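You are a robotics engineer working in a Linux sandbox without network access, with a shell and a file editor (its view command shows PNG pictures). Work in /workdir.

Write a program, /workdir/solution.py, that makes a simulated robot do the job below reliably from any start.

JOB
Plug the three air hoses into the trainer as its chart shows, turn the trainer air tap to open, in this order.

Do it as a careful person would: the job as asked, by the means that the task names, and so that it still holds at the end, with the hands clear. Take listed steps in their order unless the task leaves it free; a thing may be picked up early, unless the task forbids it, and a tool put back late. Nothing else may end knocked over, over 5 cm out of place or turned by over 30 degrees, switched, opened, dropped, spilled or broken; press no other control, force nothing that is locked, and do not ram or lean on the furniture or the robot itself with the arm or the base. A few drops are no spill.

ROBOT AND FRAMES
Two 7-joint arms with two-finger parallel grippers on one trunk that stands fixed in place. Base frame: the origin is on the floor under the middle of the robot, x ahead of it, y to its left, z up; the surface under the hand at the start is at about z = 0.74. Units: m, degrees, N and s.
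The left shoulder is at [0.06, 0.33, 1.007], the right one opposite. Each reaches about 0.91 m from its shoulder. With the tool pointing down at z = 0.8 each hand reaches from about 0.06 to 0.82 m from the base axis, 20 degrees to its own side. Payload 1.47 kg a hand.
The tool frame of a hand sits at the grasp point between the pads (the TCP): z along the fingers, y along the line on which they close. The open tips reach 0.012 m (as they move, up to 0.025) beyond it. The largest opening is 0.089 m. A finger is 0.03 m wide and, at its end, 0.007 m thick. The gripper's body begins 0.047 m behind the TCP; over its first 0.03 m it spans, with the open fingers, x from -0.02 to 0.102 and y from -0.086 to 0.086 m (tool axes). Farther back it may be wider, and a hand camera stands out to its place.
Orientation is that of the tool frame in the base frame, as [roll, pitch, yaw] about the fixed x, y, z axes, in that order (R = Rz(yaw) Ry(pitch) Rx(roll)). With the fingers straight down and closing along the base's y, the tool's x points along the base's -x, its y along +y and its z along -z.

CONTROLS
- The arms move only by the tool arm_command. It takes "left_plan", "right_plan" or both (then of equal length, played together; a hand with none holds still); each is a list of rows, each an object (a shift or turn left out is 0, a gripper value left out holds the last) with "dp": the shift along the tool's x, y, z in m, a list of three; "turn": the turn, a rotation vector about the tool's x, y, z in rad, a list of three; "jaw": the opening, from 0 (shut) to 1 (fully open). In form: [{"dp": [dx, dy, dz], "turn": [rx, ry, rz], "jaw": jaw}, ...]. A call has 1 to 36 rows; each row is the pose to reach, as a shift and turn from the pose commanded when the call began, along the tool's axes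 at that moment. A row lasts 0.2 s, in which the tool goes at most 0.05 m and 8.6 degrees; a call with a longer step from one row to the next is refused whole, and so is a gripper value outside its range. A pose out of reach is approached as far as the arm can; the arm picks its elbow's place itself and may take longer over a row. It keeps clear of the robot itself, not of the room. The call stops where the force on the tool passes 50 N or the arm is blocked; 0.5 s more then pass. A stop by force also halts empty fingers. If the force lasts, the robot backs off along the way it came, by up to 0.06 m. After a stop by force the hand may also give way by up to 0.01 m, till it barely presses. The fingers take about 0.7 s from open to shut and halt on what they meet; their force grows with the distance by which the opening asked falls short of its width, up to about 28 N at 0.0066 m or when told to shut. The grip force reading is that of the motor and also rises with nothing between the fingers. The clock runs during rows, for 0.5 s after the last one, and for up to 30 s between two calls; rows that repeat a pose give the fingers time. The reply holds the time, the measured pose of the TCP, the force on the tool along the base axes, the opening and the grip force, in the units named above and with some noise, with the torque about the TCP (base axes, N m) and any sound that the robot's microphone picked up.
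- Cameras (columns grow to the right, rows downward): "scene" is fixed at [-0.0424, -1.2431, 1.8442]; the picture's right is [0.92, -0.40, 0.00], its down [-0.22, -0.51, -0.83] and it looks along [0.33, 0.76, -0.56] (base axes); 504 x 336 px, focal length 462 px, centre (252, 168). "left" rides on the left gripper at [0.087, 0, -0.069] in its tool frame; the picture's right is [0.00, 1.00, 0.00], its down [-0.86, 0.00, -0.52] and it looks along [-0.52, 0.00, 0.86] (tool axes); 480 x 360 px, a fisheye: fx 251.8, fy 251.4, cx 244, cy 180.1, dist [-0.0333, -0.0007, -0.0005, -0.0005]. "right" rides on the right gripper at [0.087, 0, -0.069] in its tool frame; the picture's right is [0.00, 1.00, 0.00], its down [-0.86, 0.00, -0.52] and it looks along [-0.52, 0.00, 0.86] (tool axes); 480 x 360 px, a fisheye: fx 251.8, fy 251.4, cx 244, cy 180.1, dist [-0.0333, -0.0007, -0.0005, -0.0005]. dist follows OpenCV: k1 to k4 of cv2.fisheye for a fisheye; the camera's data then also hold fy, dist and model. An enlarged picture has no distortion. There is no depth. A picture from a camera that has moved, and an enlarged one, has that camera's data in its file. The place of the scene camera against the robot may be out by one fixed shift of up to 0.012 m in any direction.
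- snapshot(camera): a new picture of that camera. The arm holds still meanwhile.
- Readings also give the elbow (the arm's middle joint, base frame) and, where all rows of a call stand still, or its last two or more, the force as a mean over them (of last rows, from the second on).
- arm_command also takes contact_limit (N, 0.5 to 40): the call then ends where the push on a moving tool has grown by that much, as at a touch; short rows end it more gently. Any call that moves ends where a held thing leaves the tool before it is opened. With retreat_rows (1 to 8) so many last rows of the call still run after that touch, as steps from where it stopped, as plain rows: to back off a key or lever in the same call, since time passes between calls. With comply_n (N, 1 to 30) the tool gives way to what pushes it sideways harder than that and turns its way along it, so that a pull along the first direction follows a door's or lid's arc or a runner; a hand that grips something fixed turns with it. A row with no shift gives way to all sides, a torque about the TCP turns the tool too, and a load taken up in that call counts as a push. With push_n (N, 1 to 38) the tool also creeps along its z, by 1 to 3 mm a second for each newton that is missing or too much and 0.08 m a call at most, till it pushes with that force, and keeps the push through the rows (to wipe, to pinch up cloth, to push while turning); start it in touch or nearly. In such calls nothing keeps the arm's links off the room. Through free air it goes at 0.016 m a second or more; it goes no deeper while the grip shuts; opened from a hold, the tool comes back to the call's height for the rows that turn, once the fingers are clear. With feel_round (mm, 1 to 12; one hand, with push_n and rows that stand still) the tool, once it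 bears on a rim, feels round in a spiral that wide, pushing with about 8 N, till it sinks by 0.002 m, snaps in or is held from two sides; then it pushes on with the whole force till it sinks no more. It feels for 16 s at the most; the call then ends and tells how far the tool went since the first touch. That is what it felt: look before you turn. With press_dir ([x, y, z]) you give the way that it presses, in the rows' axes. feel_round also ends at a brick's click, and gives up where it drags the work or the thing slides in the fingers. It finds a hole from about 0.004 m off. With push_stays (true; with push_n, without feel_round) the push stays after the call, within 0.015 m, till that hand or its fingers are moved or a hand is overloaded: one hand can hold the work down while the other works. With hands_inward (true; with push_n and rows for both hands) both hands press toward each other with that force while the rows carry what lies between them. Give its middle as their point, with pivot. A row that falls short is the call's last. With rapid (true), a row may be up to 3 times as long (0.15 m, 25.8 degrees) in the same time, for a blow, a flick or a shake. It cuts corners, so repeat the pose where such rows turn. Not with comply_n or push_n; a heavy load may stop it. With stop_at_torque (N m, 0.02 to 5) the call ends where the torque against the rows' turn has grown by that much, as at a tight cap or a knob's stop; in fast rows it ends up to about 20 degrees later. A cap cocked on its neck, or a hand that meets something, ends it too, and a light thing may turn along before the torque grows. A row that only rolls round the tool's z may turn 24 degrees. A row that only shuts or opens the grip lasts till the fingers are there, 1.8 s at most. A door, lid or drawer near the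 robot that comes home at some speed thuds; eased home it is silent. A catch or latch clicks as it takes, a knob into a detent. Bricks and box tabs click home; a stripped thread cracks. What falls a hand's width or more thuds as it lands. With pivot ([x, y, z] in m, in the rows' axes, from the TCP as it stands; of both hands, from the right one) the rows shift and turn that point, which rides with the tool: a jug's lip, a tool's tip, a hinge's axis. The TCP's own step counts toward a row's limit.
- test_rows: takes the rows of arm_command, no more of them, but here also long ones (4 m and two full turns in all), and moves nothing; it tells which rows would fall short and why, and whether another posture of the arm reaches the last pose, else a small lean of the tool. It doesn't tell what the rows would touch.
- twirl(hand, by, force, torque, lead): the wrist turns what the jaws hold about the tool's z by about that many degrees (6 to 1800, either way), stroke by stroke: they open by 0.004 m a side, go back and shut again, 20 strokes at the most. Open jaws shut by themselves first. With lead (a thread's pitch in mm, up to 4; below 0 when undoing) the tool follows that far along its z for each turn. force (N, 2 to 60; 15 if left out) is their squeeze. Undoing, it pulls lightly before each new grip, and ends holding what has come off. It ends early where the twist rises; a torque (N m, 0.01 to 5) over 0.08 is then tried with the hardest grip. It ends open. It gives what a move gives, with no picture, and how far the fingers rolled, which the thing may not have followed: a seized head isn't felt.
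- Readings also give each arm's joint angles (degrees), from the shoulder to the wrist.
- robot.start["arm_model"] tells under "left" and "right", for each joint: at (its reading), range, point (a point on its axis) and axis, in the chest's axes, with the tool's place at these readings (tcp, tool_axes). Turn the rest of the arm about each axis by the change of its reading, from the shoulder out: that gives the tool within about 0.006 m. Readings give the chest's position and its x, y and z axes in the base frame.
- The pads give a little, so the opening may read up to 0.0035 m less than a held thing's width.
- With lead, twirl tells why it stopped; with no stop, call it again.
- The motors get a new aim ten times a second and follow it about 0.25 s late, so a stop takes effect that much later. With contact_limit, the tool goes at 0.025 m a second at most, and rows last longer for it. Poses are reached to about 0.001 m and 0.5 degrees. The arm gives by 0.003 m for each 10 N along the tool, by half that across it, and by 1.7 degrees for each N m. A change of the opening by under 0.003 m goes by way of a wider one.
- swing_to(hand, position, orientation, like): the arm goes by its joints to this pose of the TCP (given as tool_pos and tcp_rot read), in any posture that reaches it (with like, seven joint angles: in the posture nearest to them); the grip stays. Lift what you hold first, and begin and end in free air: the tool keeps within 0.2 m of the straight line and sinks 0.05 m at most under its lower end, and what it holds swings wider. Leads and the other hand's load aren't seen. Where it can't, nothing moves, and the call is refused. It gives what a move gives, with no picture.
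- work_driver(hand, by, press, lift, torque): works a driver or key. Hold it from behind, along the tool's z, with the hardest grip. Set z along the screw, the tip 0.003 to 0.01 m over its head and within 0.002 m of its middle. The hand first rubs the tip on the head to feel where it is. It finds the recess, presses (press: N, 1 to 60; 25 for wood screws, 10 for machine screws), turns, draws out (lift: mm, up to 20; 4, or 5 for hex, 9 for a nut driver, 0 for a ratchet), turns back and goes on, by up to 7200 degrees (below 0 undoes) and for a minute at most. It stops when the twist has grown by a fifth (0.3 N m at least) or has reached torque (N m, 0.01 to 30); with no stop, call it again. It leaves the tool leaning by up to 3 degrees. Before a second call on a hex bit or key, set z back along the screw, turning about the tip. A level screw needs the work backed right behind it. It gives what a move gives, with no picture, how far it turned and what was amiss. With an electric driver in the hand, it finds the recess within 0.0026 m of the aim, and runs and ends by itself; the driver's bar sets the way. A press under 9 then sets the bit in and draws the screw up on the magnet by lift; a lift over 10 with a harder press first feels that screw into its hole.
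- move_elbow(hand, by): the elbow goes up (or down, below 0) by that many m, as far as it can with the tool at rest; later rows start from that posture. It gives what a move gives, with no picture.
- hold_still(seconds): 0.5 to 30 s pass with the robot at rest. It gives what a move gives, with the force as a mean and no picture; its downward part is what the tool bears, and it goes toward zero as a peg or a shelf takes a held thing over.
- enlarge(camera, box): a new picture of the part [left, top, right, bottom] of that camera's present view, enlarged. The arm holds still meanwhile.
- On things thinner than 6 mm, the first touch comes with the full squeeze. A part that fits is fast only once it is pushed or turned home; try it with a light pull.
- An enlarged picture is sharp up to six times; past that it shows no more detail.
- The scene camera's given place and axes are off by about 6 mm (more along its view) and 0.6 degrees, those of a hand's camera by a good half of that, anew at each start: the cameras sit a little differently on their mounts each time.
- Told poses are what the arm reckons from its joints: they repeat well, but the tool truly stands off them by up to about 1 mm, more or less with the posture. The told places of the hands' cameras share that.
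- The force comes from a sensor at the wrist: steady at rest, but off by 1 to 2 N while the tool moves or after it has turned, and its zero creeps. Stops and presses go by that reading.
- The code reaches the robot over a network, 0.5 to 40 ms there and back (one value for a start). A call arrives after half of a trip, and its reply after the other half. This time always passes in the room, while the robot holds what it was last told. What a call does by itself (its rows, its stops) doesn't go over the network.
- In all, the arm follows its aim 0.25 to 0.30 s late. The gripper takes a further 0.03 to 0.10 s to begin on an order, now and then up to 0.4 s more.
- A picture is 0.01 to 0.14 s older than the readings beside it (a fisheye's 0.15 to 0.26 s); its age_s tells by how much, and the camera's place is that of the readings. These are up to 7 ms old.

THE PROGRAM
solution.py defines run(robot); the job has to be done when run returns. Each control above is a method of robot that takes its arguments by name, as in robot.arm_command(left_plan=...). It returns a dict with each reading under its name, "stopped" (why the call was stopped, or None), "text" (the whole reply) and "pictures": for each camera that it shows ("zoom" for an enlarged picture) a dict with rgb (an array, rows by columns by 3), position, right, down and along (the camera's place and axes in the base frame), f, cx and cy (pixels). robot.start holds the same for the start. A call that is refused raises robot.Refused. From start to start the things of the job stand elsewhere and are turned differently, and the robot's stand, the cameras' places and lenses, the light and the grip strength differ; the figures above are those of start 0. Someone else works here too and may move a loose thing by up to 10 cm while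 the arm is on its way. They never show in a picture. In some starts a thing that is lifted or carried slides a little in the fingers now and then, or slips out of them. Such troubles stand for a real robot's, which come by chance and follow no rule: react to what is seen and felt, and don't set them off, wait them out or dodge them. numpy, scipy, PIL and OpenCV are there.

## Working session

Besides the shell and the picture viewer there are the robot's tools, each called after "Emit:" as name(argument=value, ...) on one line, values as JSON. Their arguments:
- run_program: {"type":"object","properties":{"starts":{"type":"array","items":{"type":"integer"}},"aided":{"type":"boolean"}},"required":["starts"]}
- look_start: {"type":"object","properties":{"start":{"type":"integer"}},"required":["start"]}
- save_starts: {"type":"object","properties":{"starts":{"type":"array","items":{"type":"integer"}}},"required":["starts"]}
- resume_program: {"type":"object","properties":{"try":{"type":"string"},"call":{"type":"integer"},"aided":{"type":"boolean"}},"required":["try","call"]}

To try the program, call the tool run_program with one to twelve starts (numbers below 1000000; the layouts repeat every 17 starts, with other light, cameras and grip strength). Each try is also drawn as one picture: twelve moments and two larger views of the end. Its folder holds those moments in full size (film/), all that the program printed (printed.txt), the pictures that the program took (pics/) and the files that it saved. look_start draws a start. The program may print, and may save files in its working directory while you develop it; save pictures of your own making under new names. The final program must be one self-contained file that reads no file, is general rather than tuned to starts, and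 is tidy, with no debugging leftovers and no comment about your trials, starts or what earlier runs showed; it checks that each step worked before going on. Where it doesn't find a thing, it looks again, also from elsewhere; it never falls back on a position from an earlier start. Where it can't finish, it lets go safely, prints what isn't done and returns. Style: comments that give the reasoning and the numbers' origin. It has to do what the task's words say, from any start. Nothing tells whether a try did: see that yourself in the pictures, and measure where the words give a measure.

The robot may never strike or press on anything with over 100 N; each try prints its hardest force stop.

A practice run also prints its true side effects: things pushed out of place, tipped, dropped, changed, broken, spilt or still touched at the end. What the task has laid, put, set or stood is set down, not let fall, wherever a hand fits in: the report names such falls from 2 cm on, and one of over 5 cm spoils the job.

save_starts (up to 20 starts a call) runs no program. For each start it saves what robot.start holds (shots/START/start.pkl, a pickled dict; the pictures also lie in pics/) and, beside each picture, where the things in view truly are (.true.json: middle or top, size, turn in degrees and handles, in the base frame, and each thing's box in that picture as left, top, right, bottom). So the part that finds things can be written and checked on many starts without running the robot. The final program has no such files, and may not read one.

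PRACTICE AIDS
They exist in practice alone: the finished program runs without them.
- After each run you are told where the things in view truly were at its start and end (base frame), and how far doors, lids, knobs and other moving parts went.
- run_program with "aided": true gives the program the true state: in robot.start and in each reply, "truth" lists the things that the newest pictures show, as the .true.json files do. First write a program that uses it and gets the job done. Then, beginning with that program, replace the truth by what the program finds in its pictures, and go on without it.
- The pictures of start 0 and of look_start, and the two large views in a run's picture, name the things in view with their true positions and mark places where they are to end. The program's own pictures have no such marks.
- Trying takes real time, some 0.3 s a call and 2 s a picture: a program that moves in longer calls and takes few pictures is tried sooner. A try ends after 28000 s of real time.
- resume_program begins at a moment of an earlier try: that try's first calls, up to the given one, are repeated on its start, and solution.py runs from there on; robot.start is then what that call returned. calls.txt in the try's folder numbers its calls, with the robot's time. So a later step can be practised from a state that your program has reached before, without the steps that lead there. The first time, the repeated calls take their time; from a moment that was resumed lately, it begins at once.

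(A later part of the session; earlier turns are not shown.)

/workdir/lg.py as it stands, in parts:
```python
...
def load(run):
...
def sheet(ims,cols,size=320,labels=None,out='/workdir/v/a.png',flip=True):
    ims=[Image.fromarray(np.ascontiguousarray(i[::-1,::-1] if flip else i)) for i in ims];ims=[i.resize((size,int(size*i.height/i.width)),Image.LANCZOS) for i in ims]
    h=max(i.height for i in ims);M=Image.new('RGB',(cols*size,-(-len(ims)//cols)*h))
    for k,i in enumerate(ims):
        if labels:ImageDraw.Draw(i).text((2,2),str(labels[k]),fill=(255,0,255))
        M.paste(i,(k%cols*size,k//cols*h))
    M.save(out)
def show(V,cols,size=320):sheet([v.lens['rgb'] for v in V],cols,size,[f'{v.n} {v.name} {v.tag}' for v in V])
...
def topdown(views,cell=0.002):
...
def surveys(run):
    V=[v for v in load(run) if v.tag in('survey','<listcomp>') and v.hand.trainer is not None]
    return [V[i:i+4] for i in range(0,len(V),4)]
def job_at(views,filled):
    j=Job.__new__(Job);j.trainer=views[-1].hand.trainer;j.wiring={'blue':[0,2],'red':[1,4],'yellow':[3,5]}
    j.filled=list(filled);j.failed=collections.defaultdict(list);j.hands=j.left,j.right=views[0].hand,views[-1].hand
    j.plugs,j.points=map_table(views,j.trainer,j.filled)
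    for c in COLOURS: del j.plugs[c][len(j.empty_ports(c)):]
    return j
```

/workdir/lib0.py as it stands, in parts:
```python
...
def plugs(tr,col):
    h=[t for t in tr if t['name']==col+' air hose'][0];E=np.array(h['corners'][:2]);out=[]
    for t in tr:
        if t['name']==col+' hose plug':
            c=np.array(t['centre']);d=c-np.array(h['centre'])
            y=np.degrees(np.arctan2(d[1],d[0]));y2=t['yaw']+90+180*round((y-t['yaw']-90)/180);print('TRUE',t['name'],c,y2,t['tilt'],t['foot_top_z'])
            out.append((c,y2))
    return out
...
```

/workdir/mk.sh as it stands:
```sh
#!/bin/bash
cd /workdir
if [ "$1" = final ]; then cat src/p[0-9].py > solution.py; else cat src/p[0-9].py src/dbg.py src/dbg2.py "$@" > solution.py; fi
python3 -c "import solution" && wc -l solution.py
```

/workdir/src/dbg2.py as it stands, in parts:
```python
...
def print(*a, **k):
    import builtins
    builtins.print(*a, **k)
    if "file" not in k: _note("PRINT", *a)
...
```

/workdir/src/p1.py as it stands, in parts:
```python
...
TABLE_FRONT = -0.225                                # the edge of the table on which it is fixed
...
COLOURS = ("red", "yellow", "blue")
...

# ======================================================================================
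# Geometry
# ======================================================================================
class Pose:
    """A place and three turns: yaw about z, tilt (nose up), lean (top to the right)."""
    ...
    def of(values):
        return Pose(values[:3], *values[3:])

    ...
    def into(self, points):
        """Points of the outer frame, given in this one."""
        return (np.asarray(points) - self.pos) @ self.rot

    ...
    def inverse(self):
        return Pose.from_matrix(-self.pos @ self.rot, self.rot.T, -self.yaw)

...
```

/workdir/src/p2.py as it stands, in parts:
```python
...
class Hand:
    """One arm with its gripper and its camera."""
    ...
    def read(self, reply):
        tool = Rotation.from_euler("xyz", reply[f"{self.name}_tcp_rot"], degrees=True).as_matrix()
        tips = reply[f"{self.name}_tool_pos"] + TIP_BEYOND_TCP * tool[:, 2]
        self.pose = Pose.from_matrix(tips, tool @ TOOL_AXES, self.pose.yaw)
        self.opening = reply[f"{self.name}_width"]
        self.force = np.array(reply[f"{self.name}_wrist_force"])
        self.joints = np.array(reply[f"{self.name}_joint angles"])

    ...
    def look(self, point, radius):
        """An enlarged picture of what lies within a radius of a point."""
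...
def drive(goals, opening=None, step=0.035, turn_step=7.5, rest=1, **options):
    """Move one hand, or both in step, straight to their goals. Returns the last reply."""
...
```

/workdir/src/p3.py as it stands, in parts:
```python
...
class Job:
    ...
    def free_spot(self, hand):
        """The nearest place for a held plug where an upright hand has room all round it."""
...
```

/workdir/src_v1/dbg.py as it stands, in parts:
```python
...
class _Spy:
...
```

View /workdir/v/a.png

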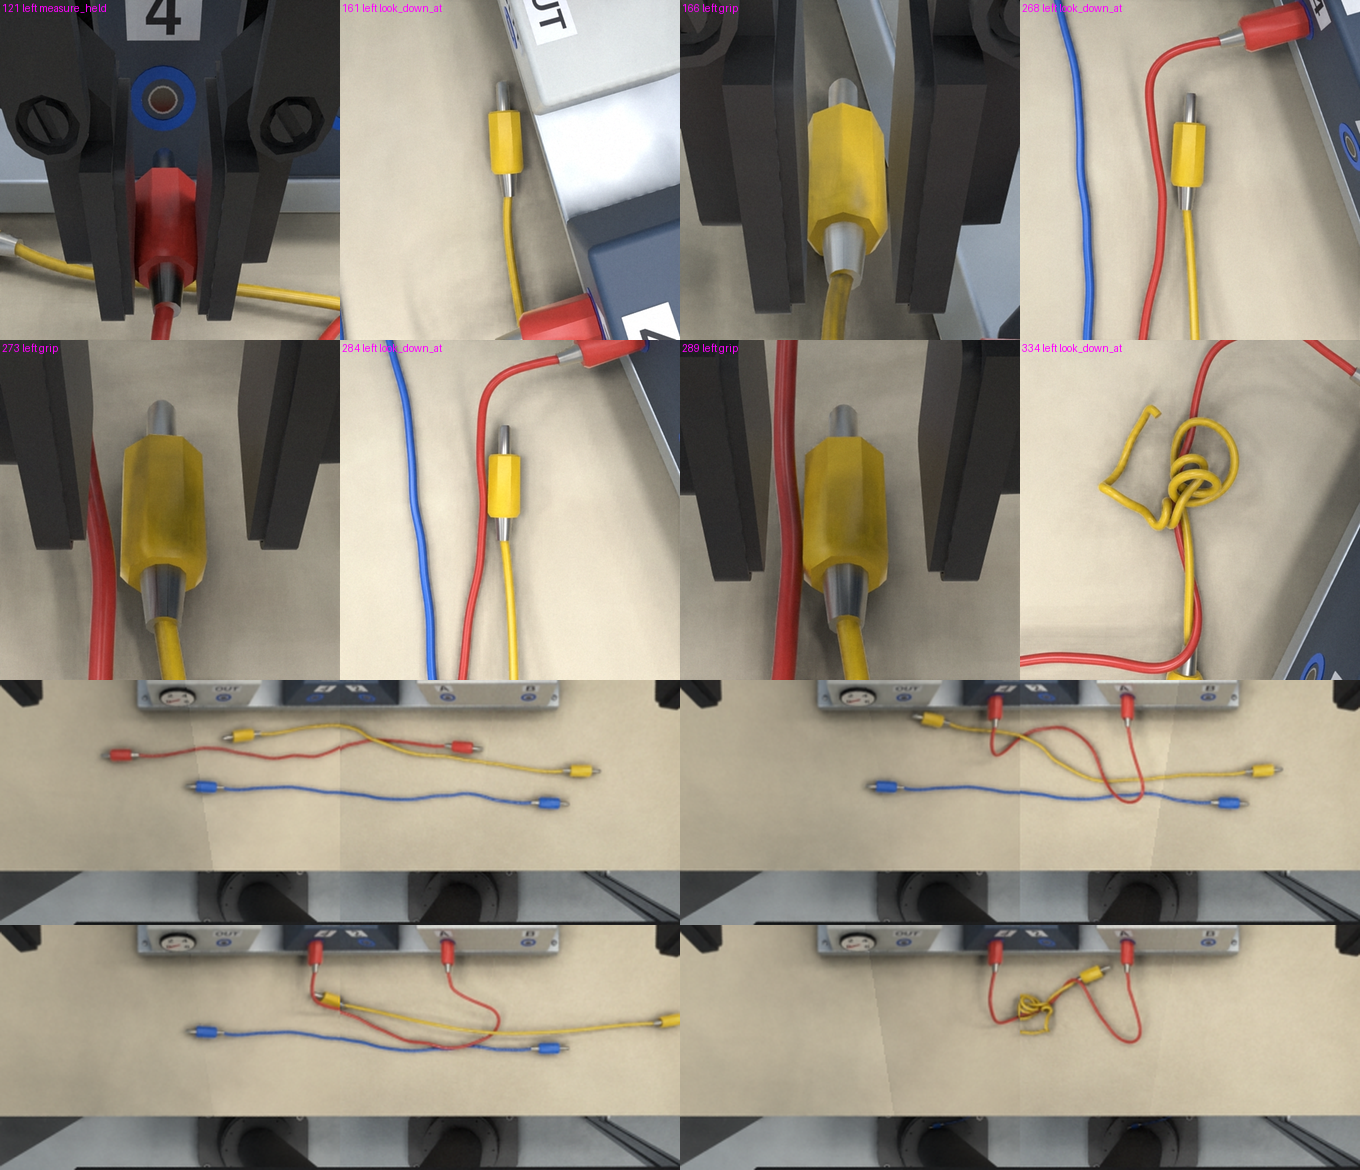

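```bash
cd /workdir && python3 - <<'E'
from lg import *
runs={}
for d in sorted(glob.glob('runs/024_start*')+glob.glob('runs/028_start*')):
    runs.setdefault(int(d.split('start')[1])%17,d[5:])
ims=[topdown(surveys(runs[i])[0],0.0014)[15:195] for i in range(17)]
sheet(ims,2,680,labels=list(range(17)),flip=False)
S=surveys('028_start150')[5]
j=job_at(S,[1,4]);j.in_hand='yellow'
h=j.left;j.right.held=None
h.held=Pose([0.022,0,0.001]);h.pose=Pose([0.4261,0.097,0.7477],70.8)@h.held.inverse()
print((j.trainer.inverse()@j.free_spot(h)).values)
p=j.trainer.into(j.points['red']);print(len(p));
print(np.unique((p[:,:2]*50).round()*20,axis=0).tolist())
E
```

```text
[-0.0728  0.0258  0.0074 70.8654 -0.      0.    ]
5749
[[-140.0, -160.0], [-140.0, -140.0], [-120.0, -220.0], [-120.0, -200.0], [-120.0, -180.0], [-120.0, -160.0], [-120.0, -140.0], [-120.0, -120.0], [-120.0, -100.0], [-120.0, -80.0], [-120.0, -60.0], [-100.0, -240.0], [-100.0, -220.0], [-100.0, -200.0], [-100.0, -80.0], [-100.0, -60.0], [-100.0, -40.0], [-100.0, -20.0], [-80.0, -240.0], [-80.0, -220.0], [-80.0, -200.0], [-80.0, -180.0], [-80.0, -40.0], [-80.0, -20.0], [-80.0, -0.0], [-80.0, 20.0], [-80.0, 40.0], [-80.0, 60.0], [-60.0, -240.0], [-60.0, -220.0], [-60.0, -200.0], [-60.0, -180.0], [-60.0, -160.0], [-60.0, 20.0], [-60.0, 40.0], [-60.0, 60.0], [-60.0, 80.0], [-40.0, -200.0], [-40.0, -160.0], [-40.0, -140.0], [-40.0, 40.0], [-40.0, 80.0], [-40.0, 100.0], [-20.0, -200.0], [-20.0, 80.0]]
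```

View /workdir/v/a.png

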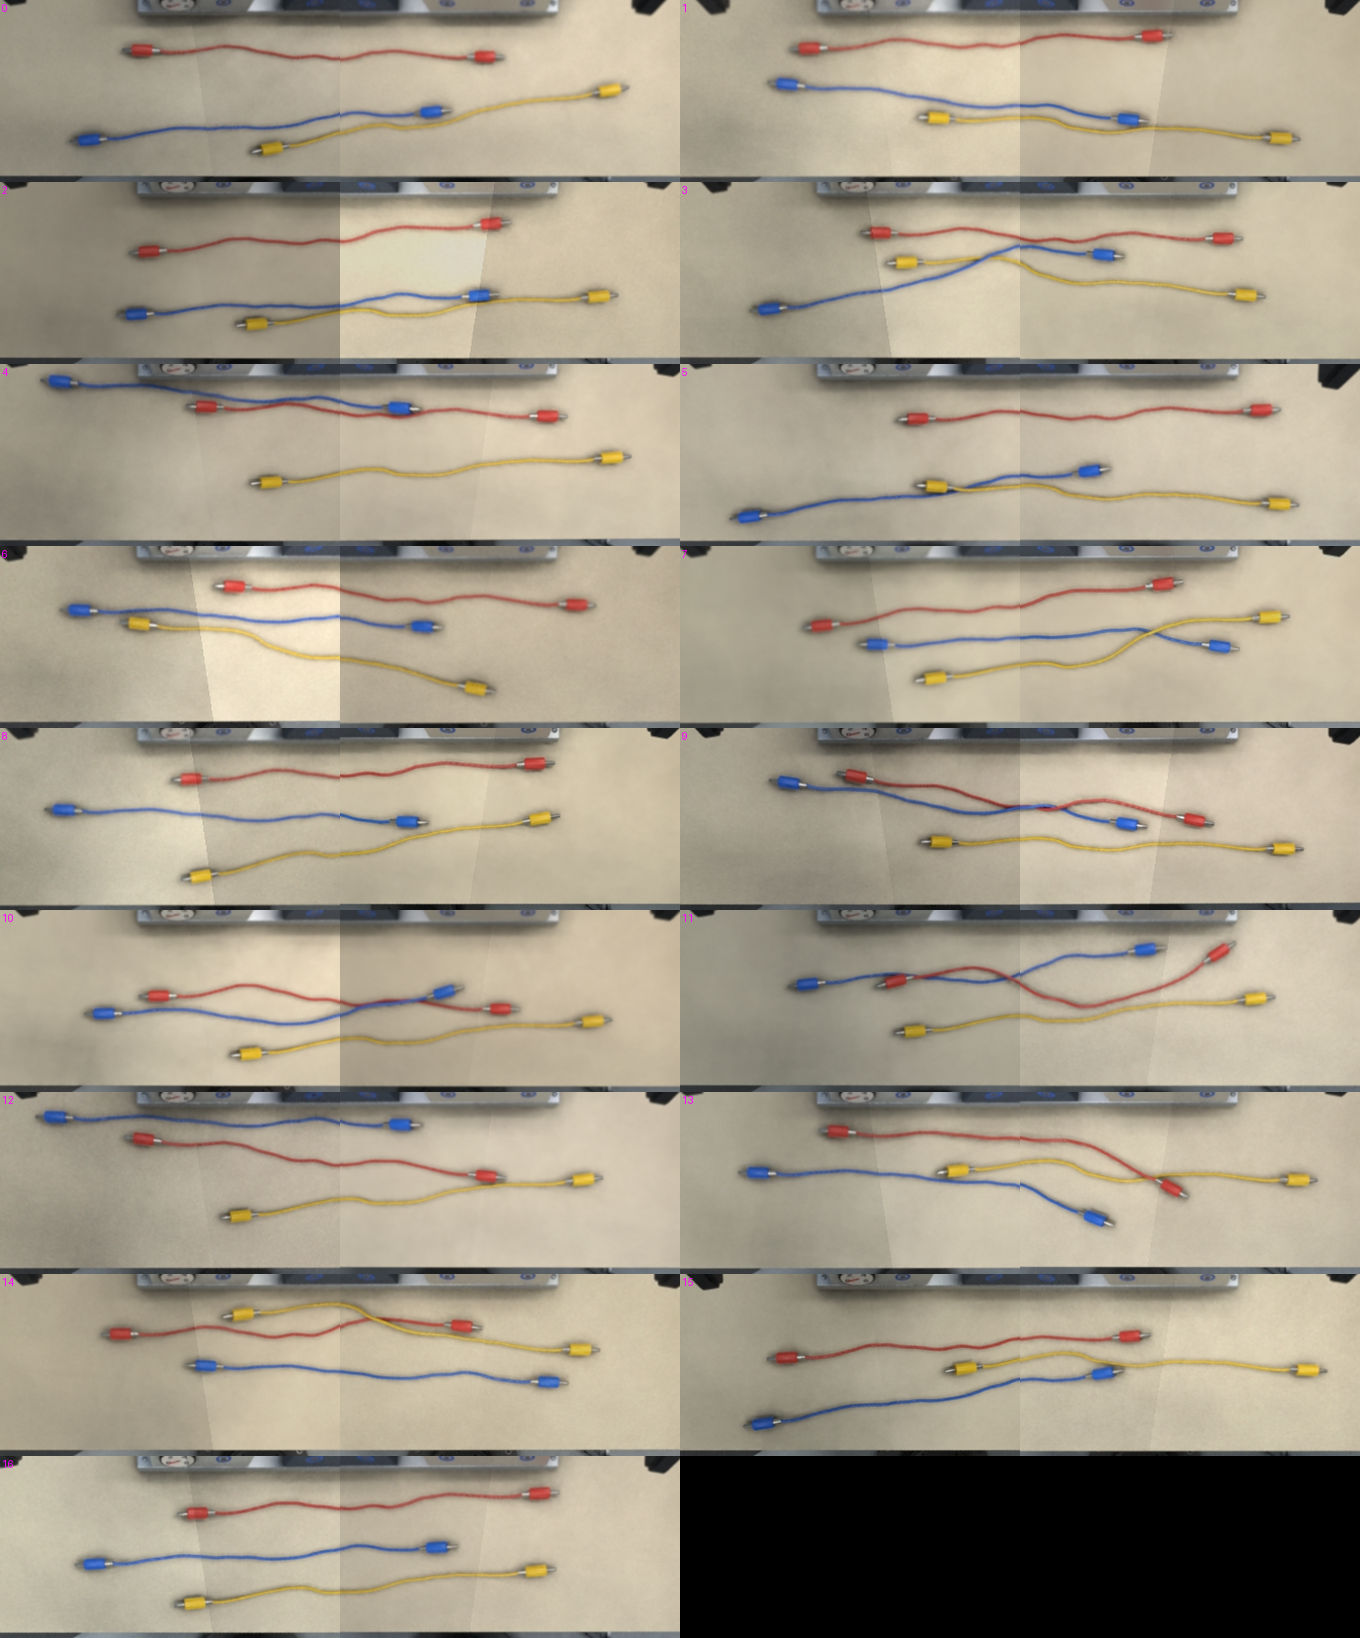

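```bash
cd /workdir && for r in 024_start141 028_start164; do grep "grip at\|SPOT\|PRINT\|held\|NEXT\|contact_limit': 6" runs/$r/notes.txt | cut -c1-130 | awk '/NEXT/{n++} n>=2' | head -64 | grep -B32 -A8 squarely; echo; done; python3 - <<'E'
from lg import *
out=[]
for r,a,b in (('024_start141',270,370),('028_start164',165,290)):
    V=[v for v in load(r) if a<=v.n<=b and v.tag=='look_down_at']
    out+=V[:6]
show(out,6,230)
E
```

```text
142 222.4   grip at [-193.  386.    7.] (0.0, (0, 0), 0.0238, 'tip', 2.4)
147 228.4   fit 1 blue {'held': True} [21.6, -0.1, 4.9, -0.1, -0.5, -1.2] 0.92 
150 233.0   grip at [-128. -111.    9.] (0.0, (0, 0), 0.0238, 'tip', 3.9)
155 240.1   grip at [-128. -111.    7.] (0.0, (0, 0), 0.0238, 'tip', 2.4)
160 246.3   fit 1 blue {'held': True} [22.7, 0.0, 4.7, 0.1, 0.8, 0.4] 0.75 
168 267.6   fit 1 blue {'held': True} [24.5, -0.2, 5.5, -0.4, 0.6, -0.4] 0.71 
170 274.3   drive {'push_n': 18} [('left', [16.5, 0.0, 1.0, 0.3, -2.7, 0.1], [0.3, -0.1, -2.4])] stopped in row 12 (left hand): it
179 295.9   fit 1 blue {'held': True} [22.3, 0.0, 5.0, -0.1, 0.4, 0.4] 0.94 
181 301.8   drive {'push_n': 18} [('right', [16.5, 0.1, 1.4, -0.4, -2.8, -0.9], [-1.5, -1.1, 0.0])] stopped in row 12 (right hand)
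198 329.3 NEXT yellow 0.1
201 333.6   grip at [-121.   51.   10.] (12.4, (-0.006, 0), 0.0238, 'tip', 5.7)
206 340.7   grip at [-121.   50.    8.] (12.7, (-0.006, 0), 0.0238, 'tip', 5.2)
211 347.0   fit 1 yellow {'held': True} [28.7, -0.1, 2.4, -0.1, -0.0, 6.3] 0.8 
214 351.5   grip at [-175. -369.    8.] (0.0, (0, 0), 0.0238, 'tip', 3.6)
219 358.4   grip at [-175. -369.    7.] (0.0, (0, 0), 0.0238, 'tip', 2.4)
224 364.7   fit 1 yellow {'held': True} [23.6, 0.1, 4.7, -0.0, 0.4, -0.3] 0.79 
228 375.1   drive {'contact_limit': 6} [('left', [-17.3, 21.9, 0.5, 5.8, -0.0, -0.1], [0.5, -0.5, 0.3]), ('right', [-18.3, -5.7, 0
228 375.1 PRINT Looking again: the plug has slipped out of the left hand.
231 378.9   SPOT [-104.8, -366.0, 7.4, -46.5, -0.0, 0.0]
251 415.9 NEXT yellow 0.1
254 420.7   grip at [-65. -16.  10.] (19.3, (-0.023, 0), 0.012, 'tip', 6.2)
259 428.0   grip at [-64. -16.   9.] (19.7, (0, 0), 0.0198, 'tip', 5.5)
263 435.1   SPOT [-64.4, -17.2, 7.4, 20.7, -0.0, 0.0]
271 449.0   grip at [-66. -18.  11.] (14.0, (-0.023, 0), 0.012, 'tip', 6.4)
276 457.1   grip at [-66. -18.  11.] (14.5, (-0.023, 0), 0.012, 'tip', 6.8)
279 462.2   SPOT [-64.3, -17.6, 7.4, 19.5, -0.0, 0.0]
287 476.4   grip at [-62. -17.  10.] (12.4, (-0.023, 0), 0.012, 'tip', 6.2)
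292 484.2   grip at [-62. -17.  10.] (12.9, (-0.023, 0), 0.012, 'tip', 6.0)
295 489.4   SPOT [-64.4, -17.2, 7.4, 20.7, -0.0, 0.0]
303 503.6   grip at [-63. -18.  11.] (14.2, (-0.023, 0), 0.012, 'tip', 6.3)
308 510.5   grip at [-63. -18.  11.] (14.2, (-0.023, 0), 0.012, 'tip', 6.6)
311 515.4   SPOT [-64.5, -17.1, 7.4, 21.0, -0.0, 0.0]
315 521.6 PRINT Looking again: a yellow plug can't be taken squarely.
331 549.1 NEXT yellow 0.1
334 553.8   grip at [-65. -19.  11.] (6.4, (-0.023, 0), 0.012, 'tip', 5.9)
339 561.9   grip at [-64. -19.  11.] (6.4, (-0.023, 0), 0.012, 'tip', 6.5)
342 567.0   SPOT [-74.4, -67.2, 7.4, 20.6, -0.0, 0.0]
350 583.6   grip at [-74. -67.   8.] (0.0, (0, 0), 0.0238, 'tip', 3.4)
355 591.0   grip at [-74. -67.   8.] (0.0, (0, 0), 0.0238, 'tip', 2.6)
360 597.0   fit 1 yellow {'held': True} [21.3, -0.2, 5.2, -0.3, -0.4, 1.6] 0.92 
363 600.7   grip at [-103. -365.    8.] (0.0, (0, 0), 0.0238, 'tip', 3.7)

152 254.4 NEXT blue 0.7
155 259.4   grip at [ -35. -187.    8.] (7.9, (0.024, 20), 0.0238, 'tip', 7.7)
160 266.8   grip at [ -34. -187.    9.] (7.6, (0.024, 20), 0.0238, 'tip', 7.7)
163 271.8   SPOT [-77.5, -161.9, 7.4, -83.4, -0.0, 0.0]
171 288.0   grip at [ -81. -163.    8.] (8.7, (0.032, 0), 0.0238, 'tip', 3.4)
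176 294.7   grip at [ -80. -163.    8.] (8.7, (0.032, 0), 0.0238, 'tip', 3.1)
179 300.2   SPOT [-92.8, -151.9, 7.4, -84.4, -0.0, 0.0]
182 304.4   drive {'contact_limit': 4} [('right', [-0.2, 0.1, 17.9, 0.1, -0.2, -0.1], [0.1, -0.2, -0.2])] stopped in row 2 (right 
187 313.8   grip at [ -92. -156.    8.] (11.7, (0.032, 0), 0.0238, 'tip', 3.2)
192 320.7   grip at [ -92. -156.    8.] (11.7, (0.032, 0), 0.0238, 'tip', 3.4)
195 326.2   SPOT [-94.5, -152.0, 7.4, -88.8, -0.0, 0.0]
203 340.6   grip at [ -95. -152.    8.] (15.3, (0.04, 0), 0.016, 'tip', 3.1)
208 347.1   grip at [ -95. -152.    9.] (15.3, (0.04, 0), 0.016, 'tip', 4.4)
211 352.4   SPOT [-89.7, -147.0, 7.4, -89.2, -0.0, 0.0]
212 354.5   drive {'contact_limit': 6} [('right', [0.1, 0.2, 0.0, -0.0, -0.0, -0.0], [-0.1, 0.1, -0.2])] stopped in row 5 (right h
215 358.5 PRINT Looking again: a blue plug can't be taken squarely.
238 396.3 NEXT blue 0.3
241 400.7   grip at [ -95. -153.    8.] (6.0, (0.032, 0), 0.0198, 'tip', 3.3)
246 407.6   grip at [ -95. -153.    9.] (5.9, (0.032, 0), 0.0238, 'tip', 5.2)
249 413.0   SPOT [-155.9, -192.0, 7.4, -92.5, -0.0, 0.0]
257 430.7   grip at [-157. -192.    8.] (0.0, (0, 0), 0.0238, 'tip', 3.0)
262 437.3   grip at [-157. -192.    8.] (0.0, (0, 0), 0.0238, 'tip', 3.3)
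267 443.5   fit 1 blue {'held': True} [22.6, 0.8, 3.9, -0.2, -0.9, -0.2] 0.92 
273 450.8   grip at [-84. 302.   8.] (0.0, (0, 0), 0.0238, 'tip', 3.0)
```

View /workdir/v/a.png

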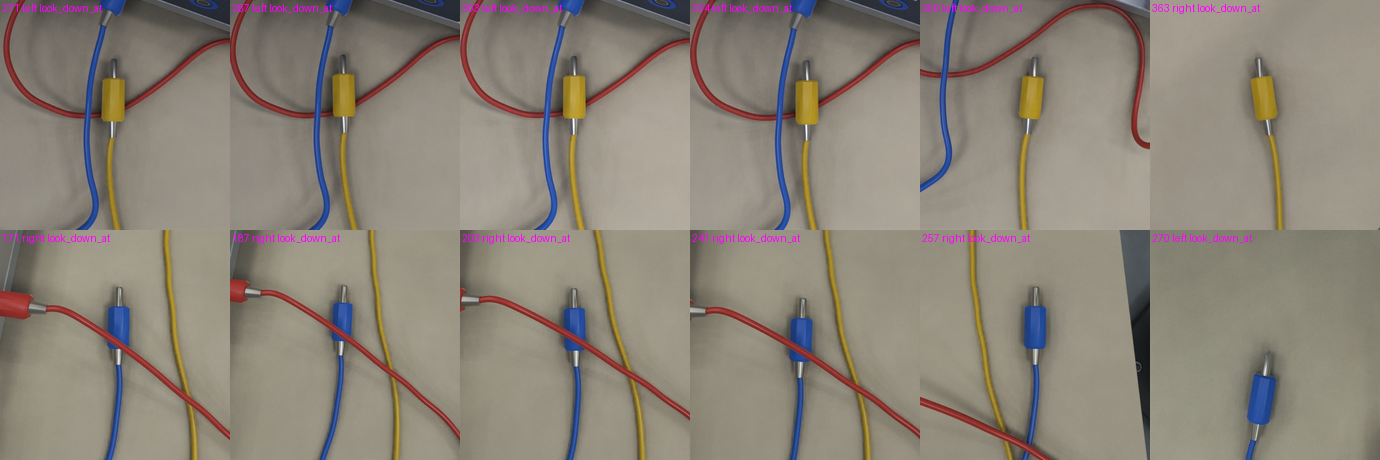

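```bash
cd /workdir && cat > src/x7.py <<'E'
def run(robot):
    robot=_Spy(robot); h=Hand(robot,"left")
    for w in (0.0165,0.0238,0.0165,0.013,0.0238):
        r=drive({h:h.pose},opening=w,rest=3)
        print(w,r["left_width"],r["left_grip_force"],r["left_wrist_force"],r["stopped"],r.get("heard"))
        h.look(h.pose.out([0.01,0,0.005]),0.03)
E
./mk.sh src/x7.py
```

```text
1297 solution.py
```

Emit:
resume_program(try="028_start150", call=291)

```text
start 150: the program ran to its end; ended at 501 s after 18 calls; force stops 0; side effects: none; picture: runs/029_start150/film.png
truly, at the start (base frame, m): blue air hose middle [0.368, 0.02, 0.743]; blue hose plug middle [0.378, 0.259, 0.747], turned -3.0 degrees; blue hose plug middle [0.355, -0.219, 0.747], turned -3.0 degrees; red air hose middle [0.43, 0.137, 0.743]; red hose plug middle [0.422, 0.375, 0.747], turned 1.0 degrees; red hose plug middle [0.432, -0.1, 0.747], turned -6.0 degrees; yellow air hose middle [0.432, -0.026, 0.744]; yellow hose plug middle [0.449, 0.208, 0.747], turned 7.0 degrees; yellow hose plug middle [0.4, -0.262, 0.747], turned -1.0 degrees; trainer air tap middle [0.526, 0.275, 0.828], turned to -0.0 degrees (shut 0.0, open 90.0)
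truly, at the end (base frame, m): blue air hose middle [0.361, 0.02, 0.743]; blue hose plug middle [0.378, 0.258, 0.747], turned -3.0 degrees; blue hose plug middle [0.355, -0.219, 0.747], turned 1.0 degrees; red air hose middle [0.386, -0.021, 0.757]; red hose plug middle [0.474, 0.125, 0.782], turned -90.0 degrees; red hose plug middle [0.474, -0.085, 0.782], turned 91.0 degrees; yellow air hose middle [0.374, -0.148, 0.752]; yellow hose plug middle [0.414, 0.084, 0.747], turned 160.0 degrees; yellow hose plug middle [0.394, -0.384, 0.747], turned 11.0 degrees; blue valve middle [0.333, -0.608, 0.771], turned -90.0 degrees; red valve middle [0.437, -0.608, 0.771], turned -90.0 degrees; blue valve middle [0.333, -0.658, 0.771], turned -90.0 degrees; blanking block middle [0.437, -0.658, 0.761], turned -90.0 degrees; valve board middle [0.385, -0.658, 0.744], turned -90.0 degrees; red valve middle [0.437, -0.708, 0.771], turned -90.0 degrees
truly, parts that move: trainer air tap turns from 0 (shut) to 90 (open) degrees: -0 at the start, -0 to -0 on the way, -0 at the end
0.0165 0.018 3.6 [0.3, -0.3, -0.3] None None
0.0238 0.0241 0.1 [0.1, -0.1, 0.1] None None
0.0165 0.018 4.7 [-0.2, 0.1, 0.6] None None
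0.013 0.0157 5.3 [-3.0, 0.4, 7.9] None None
0.0238 0.0235 0.1 [0.2, -0.3, -0.2] None None
```

```bash
cd /workdir && cat > cr.py <<'E'
from lg import *
J=[]
for d in sorted(glob.glob('runs/014_start*')+glob.glob('runs/024_start*')+glob.glob('runs/028_start*'),key=lambda d:int(d.split('start')[1])%17):
    j=job_at(surveys(d[5:])[0],[])
    J.append((int(d.split('start')[1]),j.trainer.values,{c:[p.values for p in P] for c,P in j.plugs.items()},j.points))
pickle.dump(J,open('first.pkl','wb'))
E
time python3 cr.py; cat > cr2.py <<'E'
from lg import *
J=pickle.load(open('first.pkl','rb'))
def crossings(hose,other):
    edges=np.arange(max(hose[:,1].min(),other[:,1].min()),min(hose[:,1].max(),other[:,1].max()),0.002)
    xs,ns=[],[]
    for p in (hose,other):
        n=np.histogram(p[:,1],edges)[0];s=np.histogram(p[:,1],edges,weights=p[:,0])[0]
        ns.append(ndimage.gaussian_filter1d(n*1.0,2));xs.append(ndimage.gaussian_filter1d(s,5)/(ndimage.gaussian_filter1d(n*1.0,5)+1e-9))
    d=xs[0]-xs[1]
    return [(round(edges[i],2),round(ns[0][i]/ns[1][i],2)) for i in np.flatnonzero(d[1:]*d[:-1]<0)]
for n,tr,P,pts in J:
    print(n%17,n,[(a[0],b[0],[(float(x),float(y)) for x,y in c]) for a,b in itertools.combinations(COLOURS,2) if (c:=crossings(pts[a],pts[b]))])
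E
python3 cr2.py
```

```text
0 119 [('y', 'b', [(-0.09, 29.03)])]
0 136 []
1 137 [('y', 'b', [(-0.25, inf)])]
2 138 []
3 122 [('y', 'b', [(0.11, 0.13)])]
3 139 [('y', 'b', [(0.11, 0.08)])]
3 156 [('y', 'b', [(0.11, 0.06)])]
4 123 [('r', 'b', [(-0.18, inf)]), ('y', 'b', [(-0.18, inf)])]
4 140 [('r', 'b', [(-0.14, 10.93), (-0.1, 1.64), (-0.08, 1.13)]), ('y', 'b', [(-0.18, inf)])]
5 124 [('y', 'b', [(-0.09, inf), (0.15, 18.88)])]
5 141 [('y', 'b', [(-0.09, inf), (0.15, 14.98)])]
5 158 [('y', 'b', [(-0.09, inf), (0.15, 11.61)])]
6 142 []
7 109 [('y', 'b', [(-0.11, 4.6)])]
7 143 [('y', 'b', [(-0.11, 5.16)])]
7 160 [('y', 'b', [(-0.11, 5.95)])]
8 144 [('y', 'b', [(-0.21, 131.33)])]
9 145 [('r', 'b', [(0.02, 7.36), (0.06, 0.0)]), ('y', 'b', [(-0.14, inf)])]
9 162 [('r', 'b', [(0.02, 5.65), (0.06, 0.0)]), ('y', 'b', [(-0.14, inf)])]
10 129 [('r', 'b', [(-0.08, 0.06)])]
10 146 [('r', 'b', [(-0.19, inf), (-0.08, 0.02)]), ('y', 'b', [(-0.19, inf)])]
10 163 [('r', 'b', [(-0.08, 0.04)])]
11 130 [('r', 'b', [(0.08, 8.06), (0.21, 2049.4)])]
11 147 [('r', 'b', [(-0.17, inf), (0.08, 5.5), (0.21, 2105.44)]), ('y', 'b', [(-0.17, inf)])]
11 164 [('r', 'b', [(-0.18, inf), (0.08, 5.69), (0.21, 664.2)]), ('y', 'b', [(-0.18, inf)])]
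12 131 []
12 148 []
12 165 []
13 132 [('r', 'y', [(-0.16, 2.58)])]
13 149 [('r', 'y', [(-0.16, 2.5)])]
14 116 [('r', 'y', [(0.02, 0.3)])]
14 150 [('r', 'y', [(0.02, 0.31)])]
15 117 []
15 151 []
16 118 []
16 152 [('y', 'b', [(-0.11, 55237.31)])]
real	1m16.627s
user	1m3.160s
sys	0m13.484s
/workdir/cr2.py:10: RuntimeWarning: divide by zero encountered in scalar divide
  return [(round(edges[i],2),round(ns[0][i]/ns[1][i],2)) for i in np.flatnonzero(d[1:]*d[:-1]<0)]
```

```bash
cd /workdir && cp -r src src_v3 && python3 - <<'E'
p='src/p1.py'
s=open(p).read()
s=s.replace('''

# ======================================================================================
# Choosing a grip''','''

def passes_under(hose, other, right, left):
    """Whether a hose runs under another one, both lying along the table, between two values of y."""
    stations = np.linspace(right, left, 200)[:, None]
    amounts, courses = [], []
    for points in (hose, other):
        weights = np.exp(-np.abs(points[:, 1] - stations) / 0.003)
        amounts.append(weights.sum(axis=1))
        courses.append(weights @ points[:, 0] / amounts[-1])
    # Where the two change sides, far less shows of the lower one.
    return bool(np.any(np.diff(courses[0] > courses[1]) & (amounts[0] < 0.6 * amounts[1])[1:]))


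# ======================================================================================
# Choosing a grip''')
open(p,'w').write(s)
E
cat > cr2.py <<'E'
from lg import *
J=pickle.load(open('first.pkl','rb'))
for n,tr,P,pts in J:
    j=Job.__new__(Job);j.trainer=Pose.of(tr);j.wiring={'blue':[0,2],'red':[1,4],'yellow':[3,5]};j.filled=[];j.points=pts;j.plugs={c:[Pose.of(p) for p in Q] for c,Q in P.items()}
    U=[]
    for a,b in itertools.permutations(COLOURS,2):
        ys=sorted(p.pos[1] for p in j.plugs[a]+j.plugs[b])
        if passes_under(pts[a],pts[b],ys[1],ys[2]):U.append(a[0]+'<'+b[0])
    d=functools.cache(j.difficulty)
    C=sorted((sum(d(c,frozenset(o[:i])) for i,c in enumerate(o)),''.join(c[0] for c in o)) for o in itertools.permutations(COLOURS))
    print(n%17,n,U,' '.join(f'{o}:{c:.0f}' for c,o in C),int((j.trainer.into(pts['blue'])[:,0]<TABLE_FRONT).sum()))
E
python3 cr2.py
```

```text
0 119 [] bry:5 ybr:7 byr:9 rby:14 ryb:17 yrb:20 76
0 136 [] bry:5 ybr:7 byr:9 rby:15 ryb:17 yrb:20 0
1 137 [] bry:8 ybr:15 byr:16 rby:16 ryb:19 yrb:27 1
2 138 [] bry:5 rby:5 ryb:7 byr:10 ybr:12 yrb:12 0
3 122 ['y<b'] ryb:5 yrb:9 rby:12 ybr:14 bry:16 byr:21 0
3 139 ['y<b'] ryb:5 yrb:9 rby:13 ybr:13 bry:16 byr:21 0
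3 156 ['y<b'] ryb:5 yrb:9 rby:12 ybr:13 bry:15 byr:19 0
4 123 [] rby:15 bry:15 byr:19 ybr:26 ryb:26 yrb:30 4
4 140 [] rby:15 bry:15 byr:19 ybr:26 ryb:26 yrb:29 64
5 124 ['b<y'] rby:8 ryb:16 yrb:16 bry:17 byr:17 ybr:22 12
5 141 ['b<y'] rby:4 bry:8 byr:8 ryb:14 yrb:14 ybr:15 3
5 158 ['b<y'] rby:7 bry:11 byr:11 ryb:14 yrb:14 ybr:15 28
6 142 [] rby:3 ryb:5 yrb:5 bry:13 byr:13 ybr:15 0
7 109 ['b<y'] bry:5 rby:5 ryb:7 byr:11 ybr:13 yrb:13 217
7 143 ['b<y'] bry:5 rby:5 ryb:7 byr:11 ybr:13 yrb:13 0
7 160 ['b<y'] bry:5 rby:5 ryb:7 byr:11 ybr:13 yrb:13 1
8 144 [] bry:8 rby:9 byr:11 ybr:18 ryb:19 yrb:21 167
9 145 ['r<b', 'b<r'] bry:6 ybr:12 byr:12 rby:20 ryb:23 yrb:28 6
9 162 ['r<b', 'b<r'] bry:3 byr:12 ybr:12 rby:17 ryb:20 yrb:28 2
10 129 ['r<b'] bry:3 ybr:8 byr:9 rby:12 ryb:14 yrb:20 0
10 146 ['r<b'] bry:3 ybr:9 byr:10 rby:13 ryb:15 yrb:22 4
10 163 ['r<b'] bry:3 ybr:9 byr:10 rby:13 ryb:15 yrb:22 5
11 130 ['b<r'] rby:17 bry:18 ryb:18 ybr:26 byr:28 yrb:28 0
11 147 ['b<r'] bry:17 rby:18 ryb:19 ybr:22 byr:24 yrb:26 2
11 164 ['b<r'] rby:16 ryb:17 bry:20 yrb:24 ybr:25 byr:27 1
12 131 [] bry:13 byr:17 ybr:18 rby:21 ryb:22 yrb:26 0
12 148 [] bry:14 byr:17 ybr:19 rby:22 ryb:24 yrb:27 1
12 165 [] bry:18 byr:19 ybr:21 rby:26 ryb:28 yrb:29 0
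13 132 ['y<r'] byr:4 bry:4 rby:11 ybr:11 ryb:17 yrb:17 4
13 149 ['y<r'] byr:8 bry:10 ybr:15 rby:16 ryb:20 yrb:21 0
14 116 ['r<y'] ybr:8 yrb:8 ryb:8 bry:13 rby:13 byr:13 2
14 150 ['r<y'] ryb:8 ybr:10 yrb:10 bry:13 rby:13 byr:16 0
15 117 [] byr:5 ybr:7 bry:8 rby:12 yrb:14 ryb:15 4
15 151 [] byr:5 ybr:7 bry:8 rby:13 yrb:15 ryb:17 1
16 118 [] bry:8 byr:13 rby:13 ybr:14 ryb:17 yrb:22 0
16 152 [] bry:7 rby:12 byr:12 ybr:13 ryb:16 yrb:21 30
```

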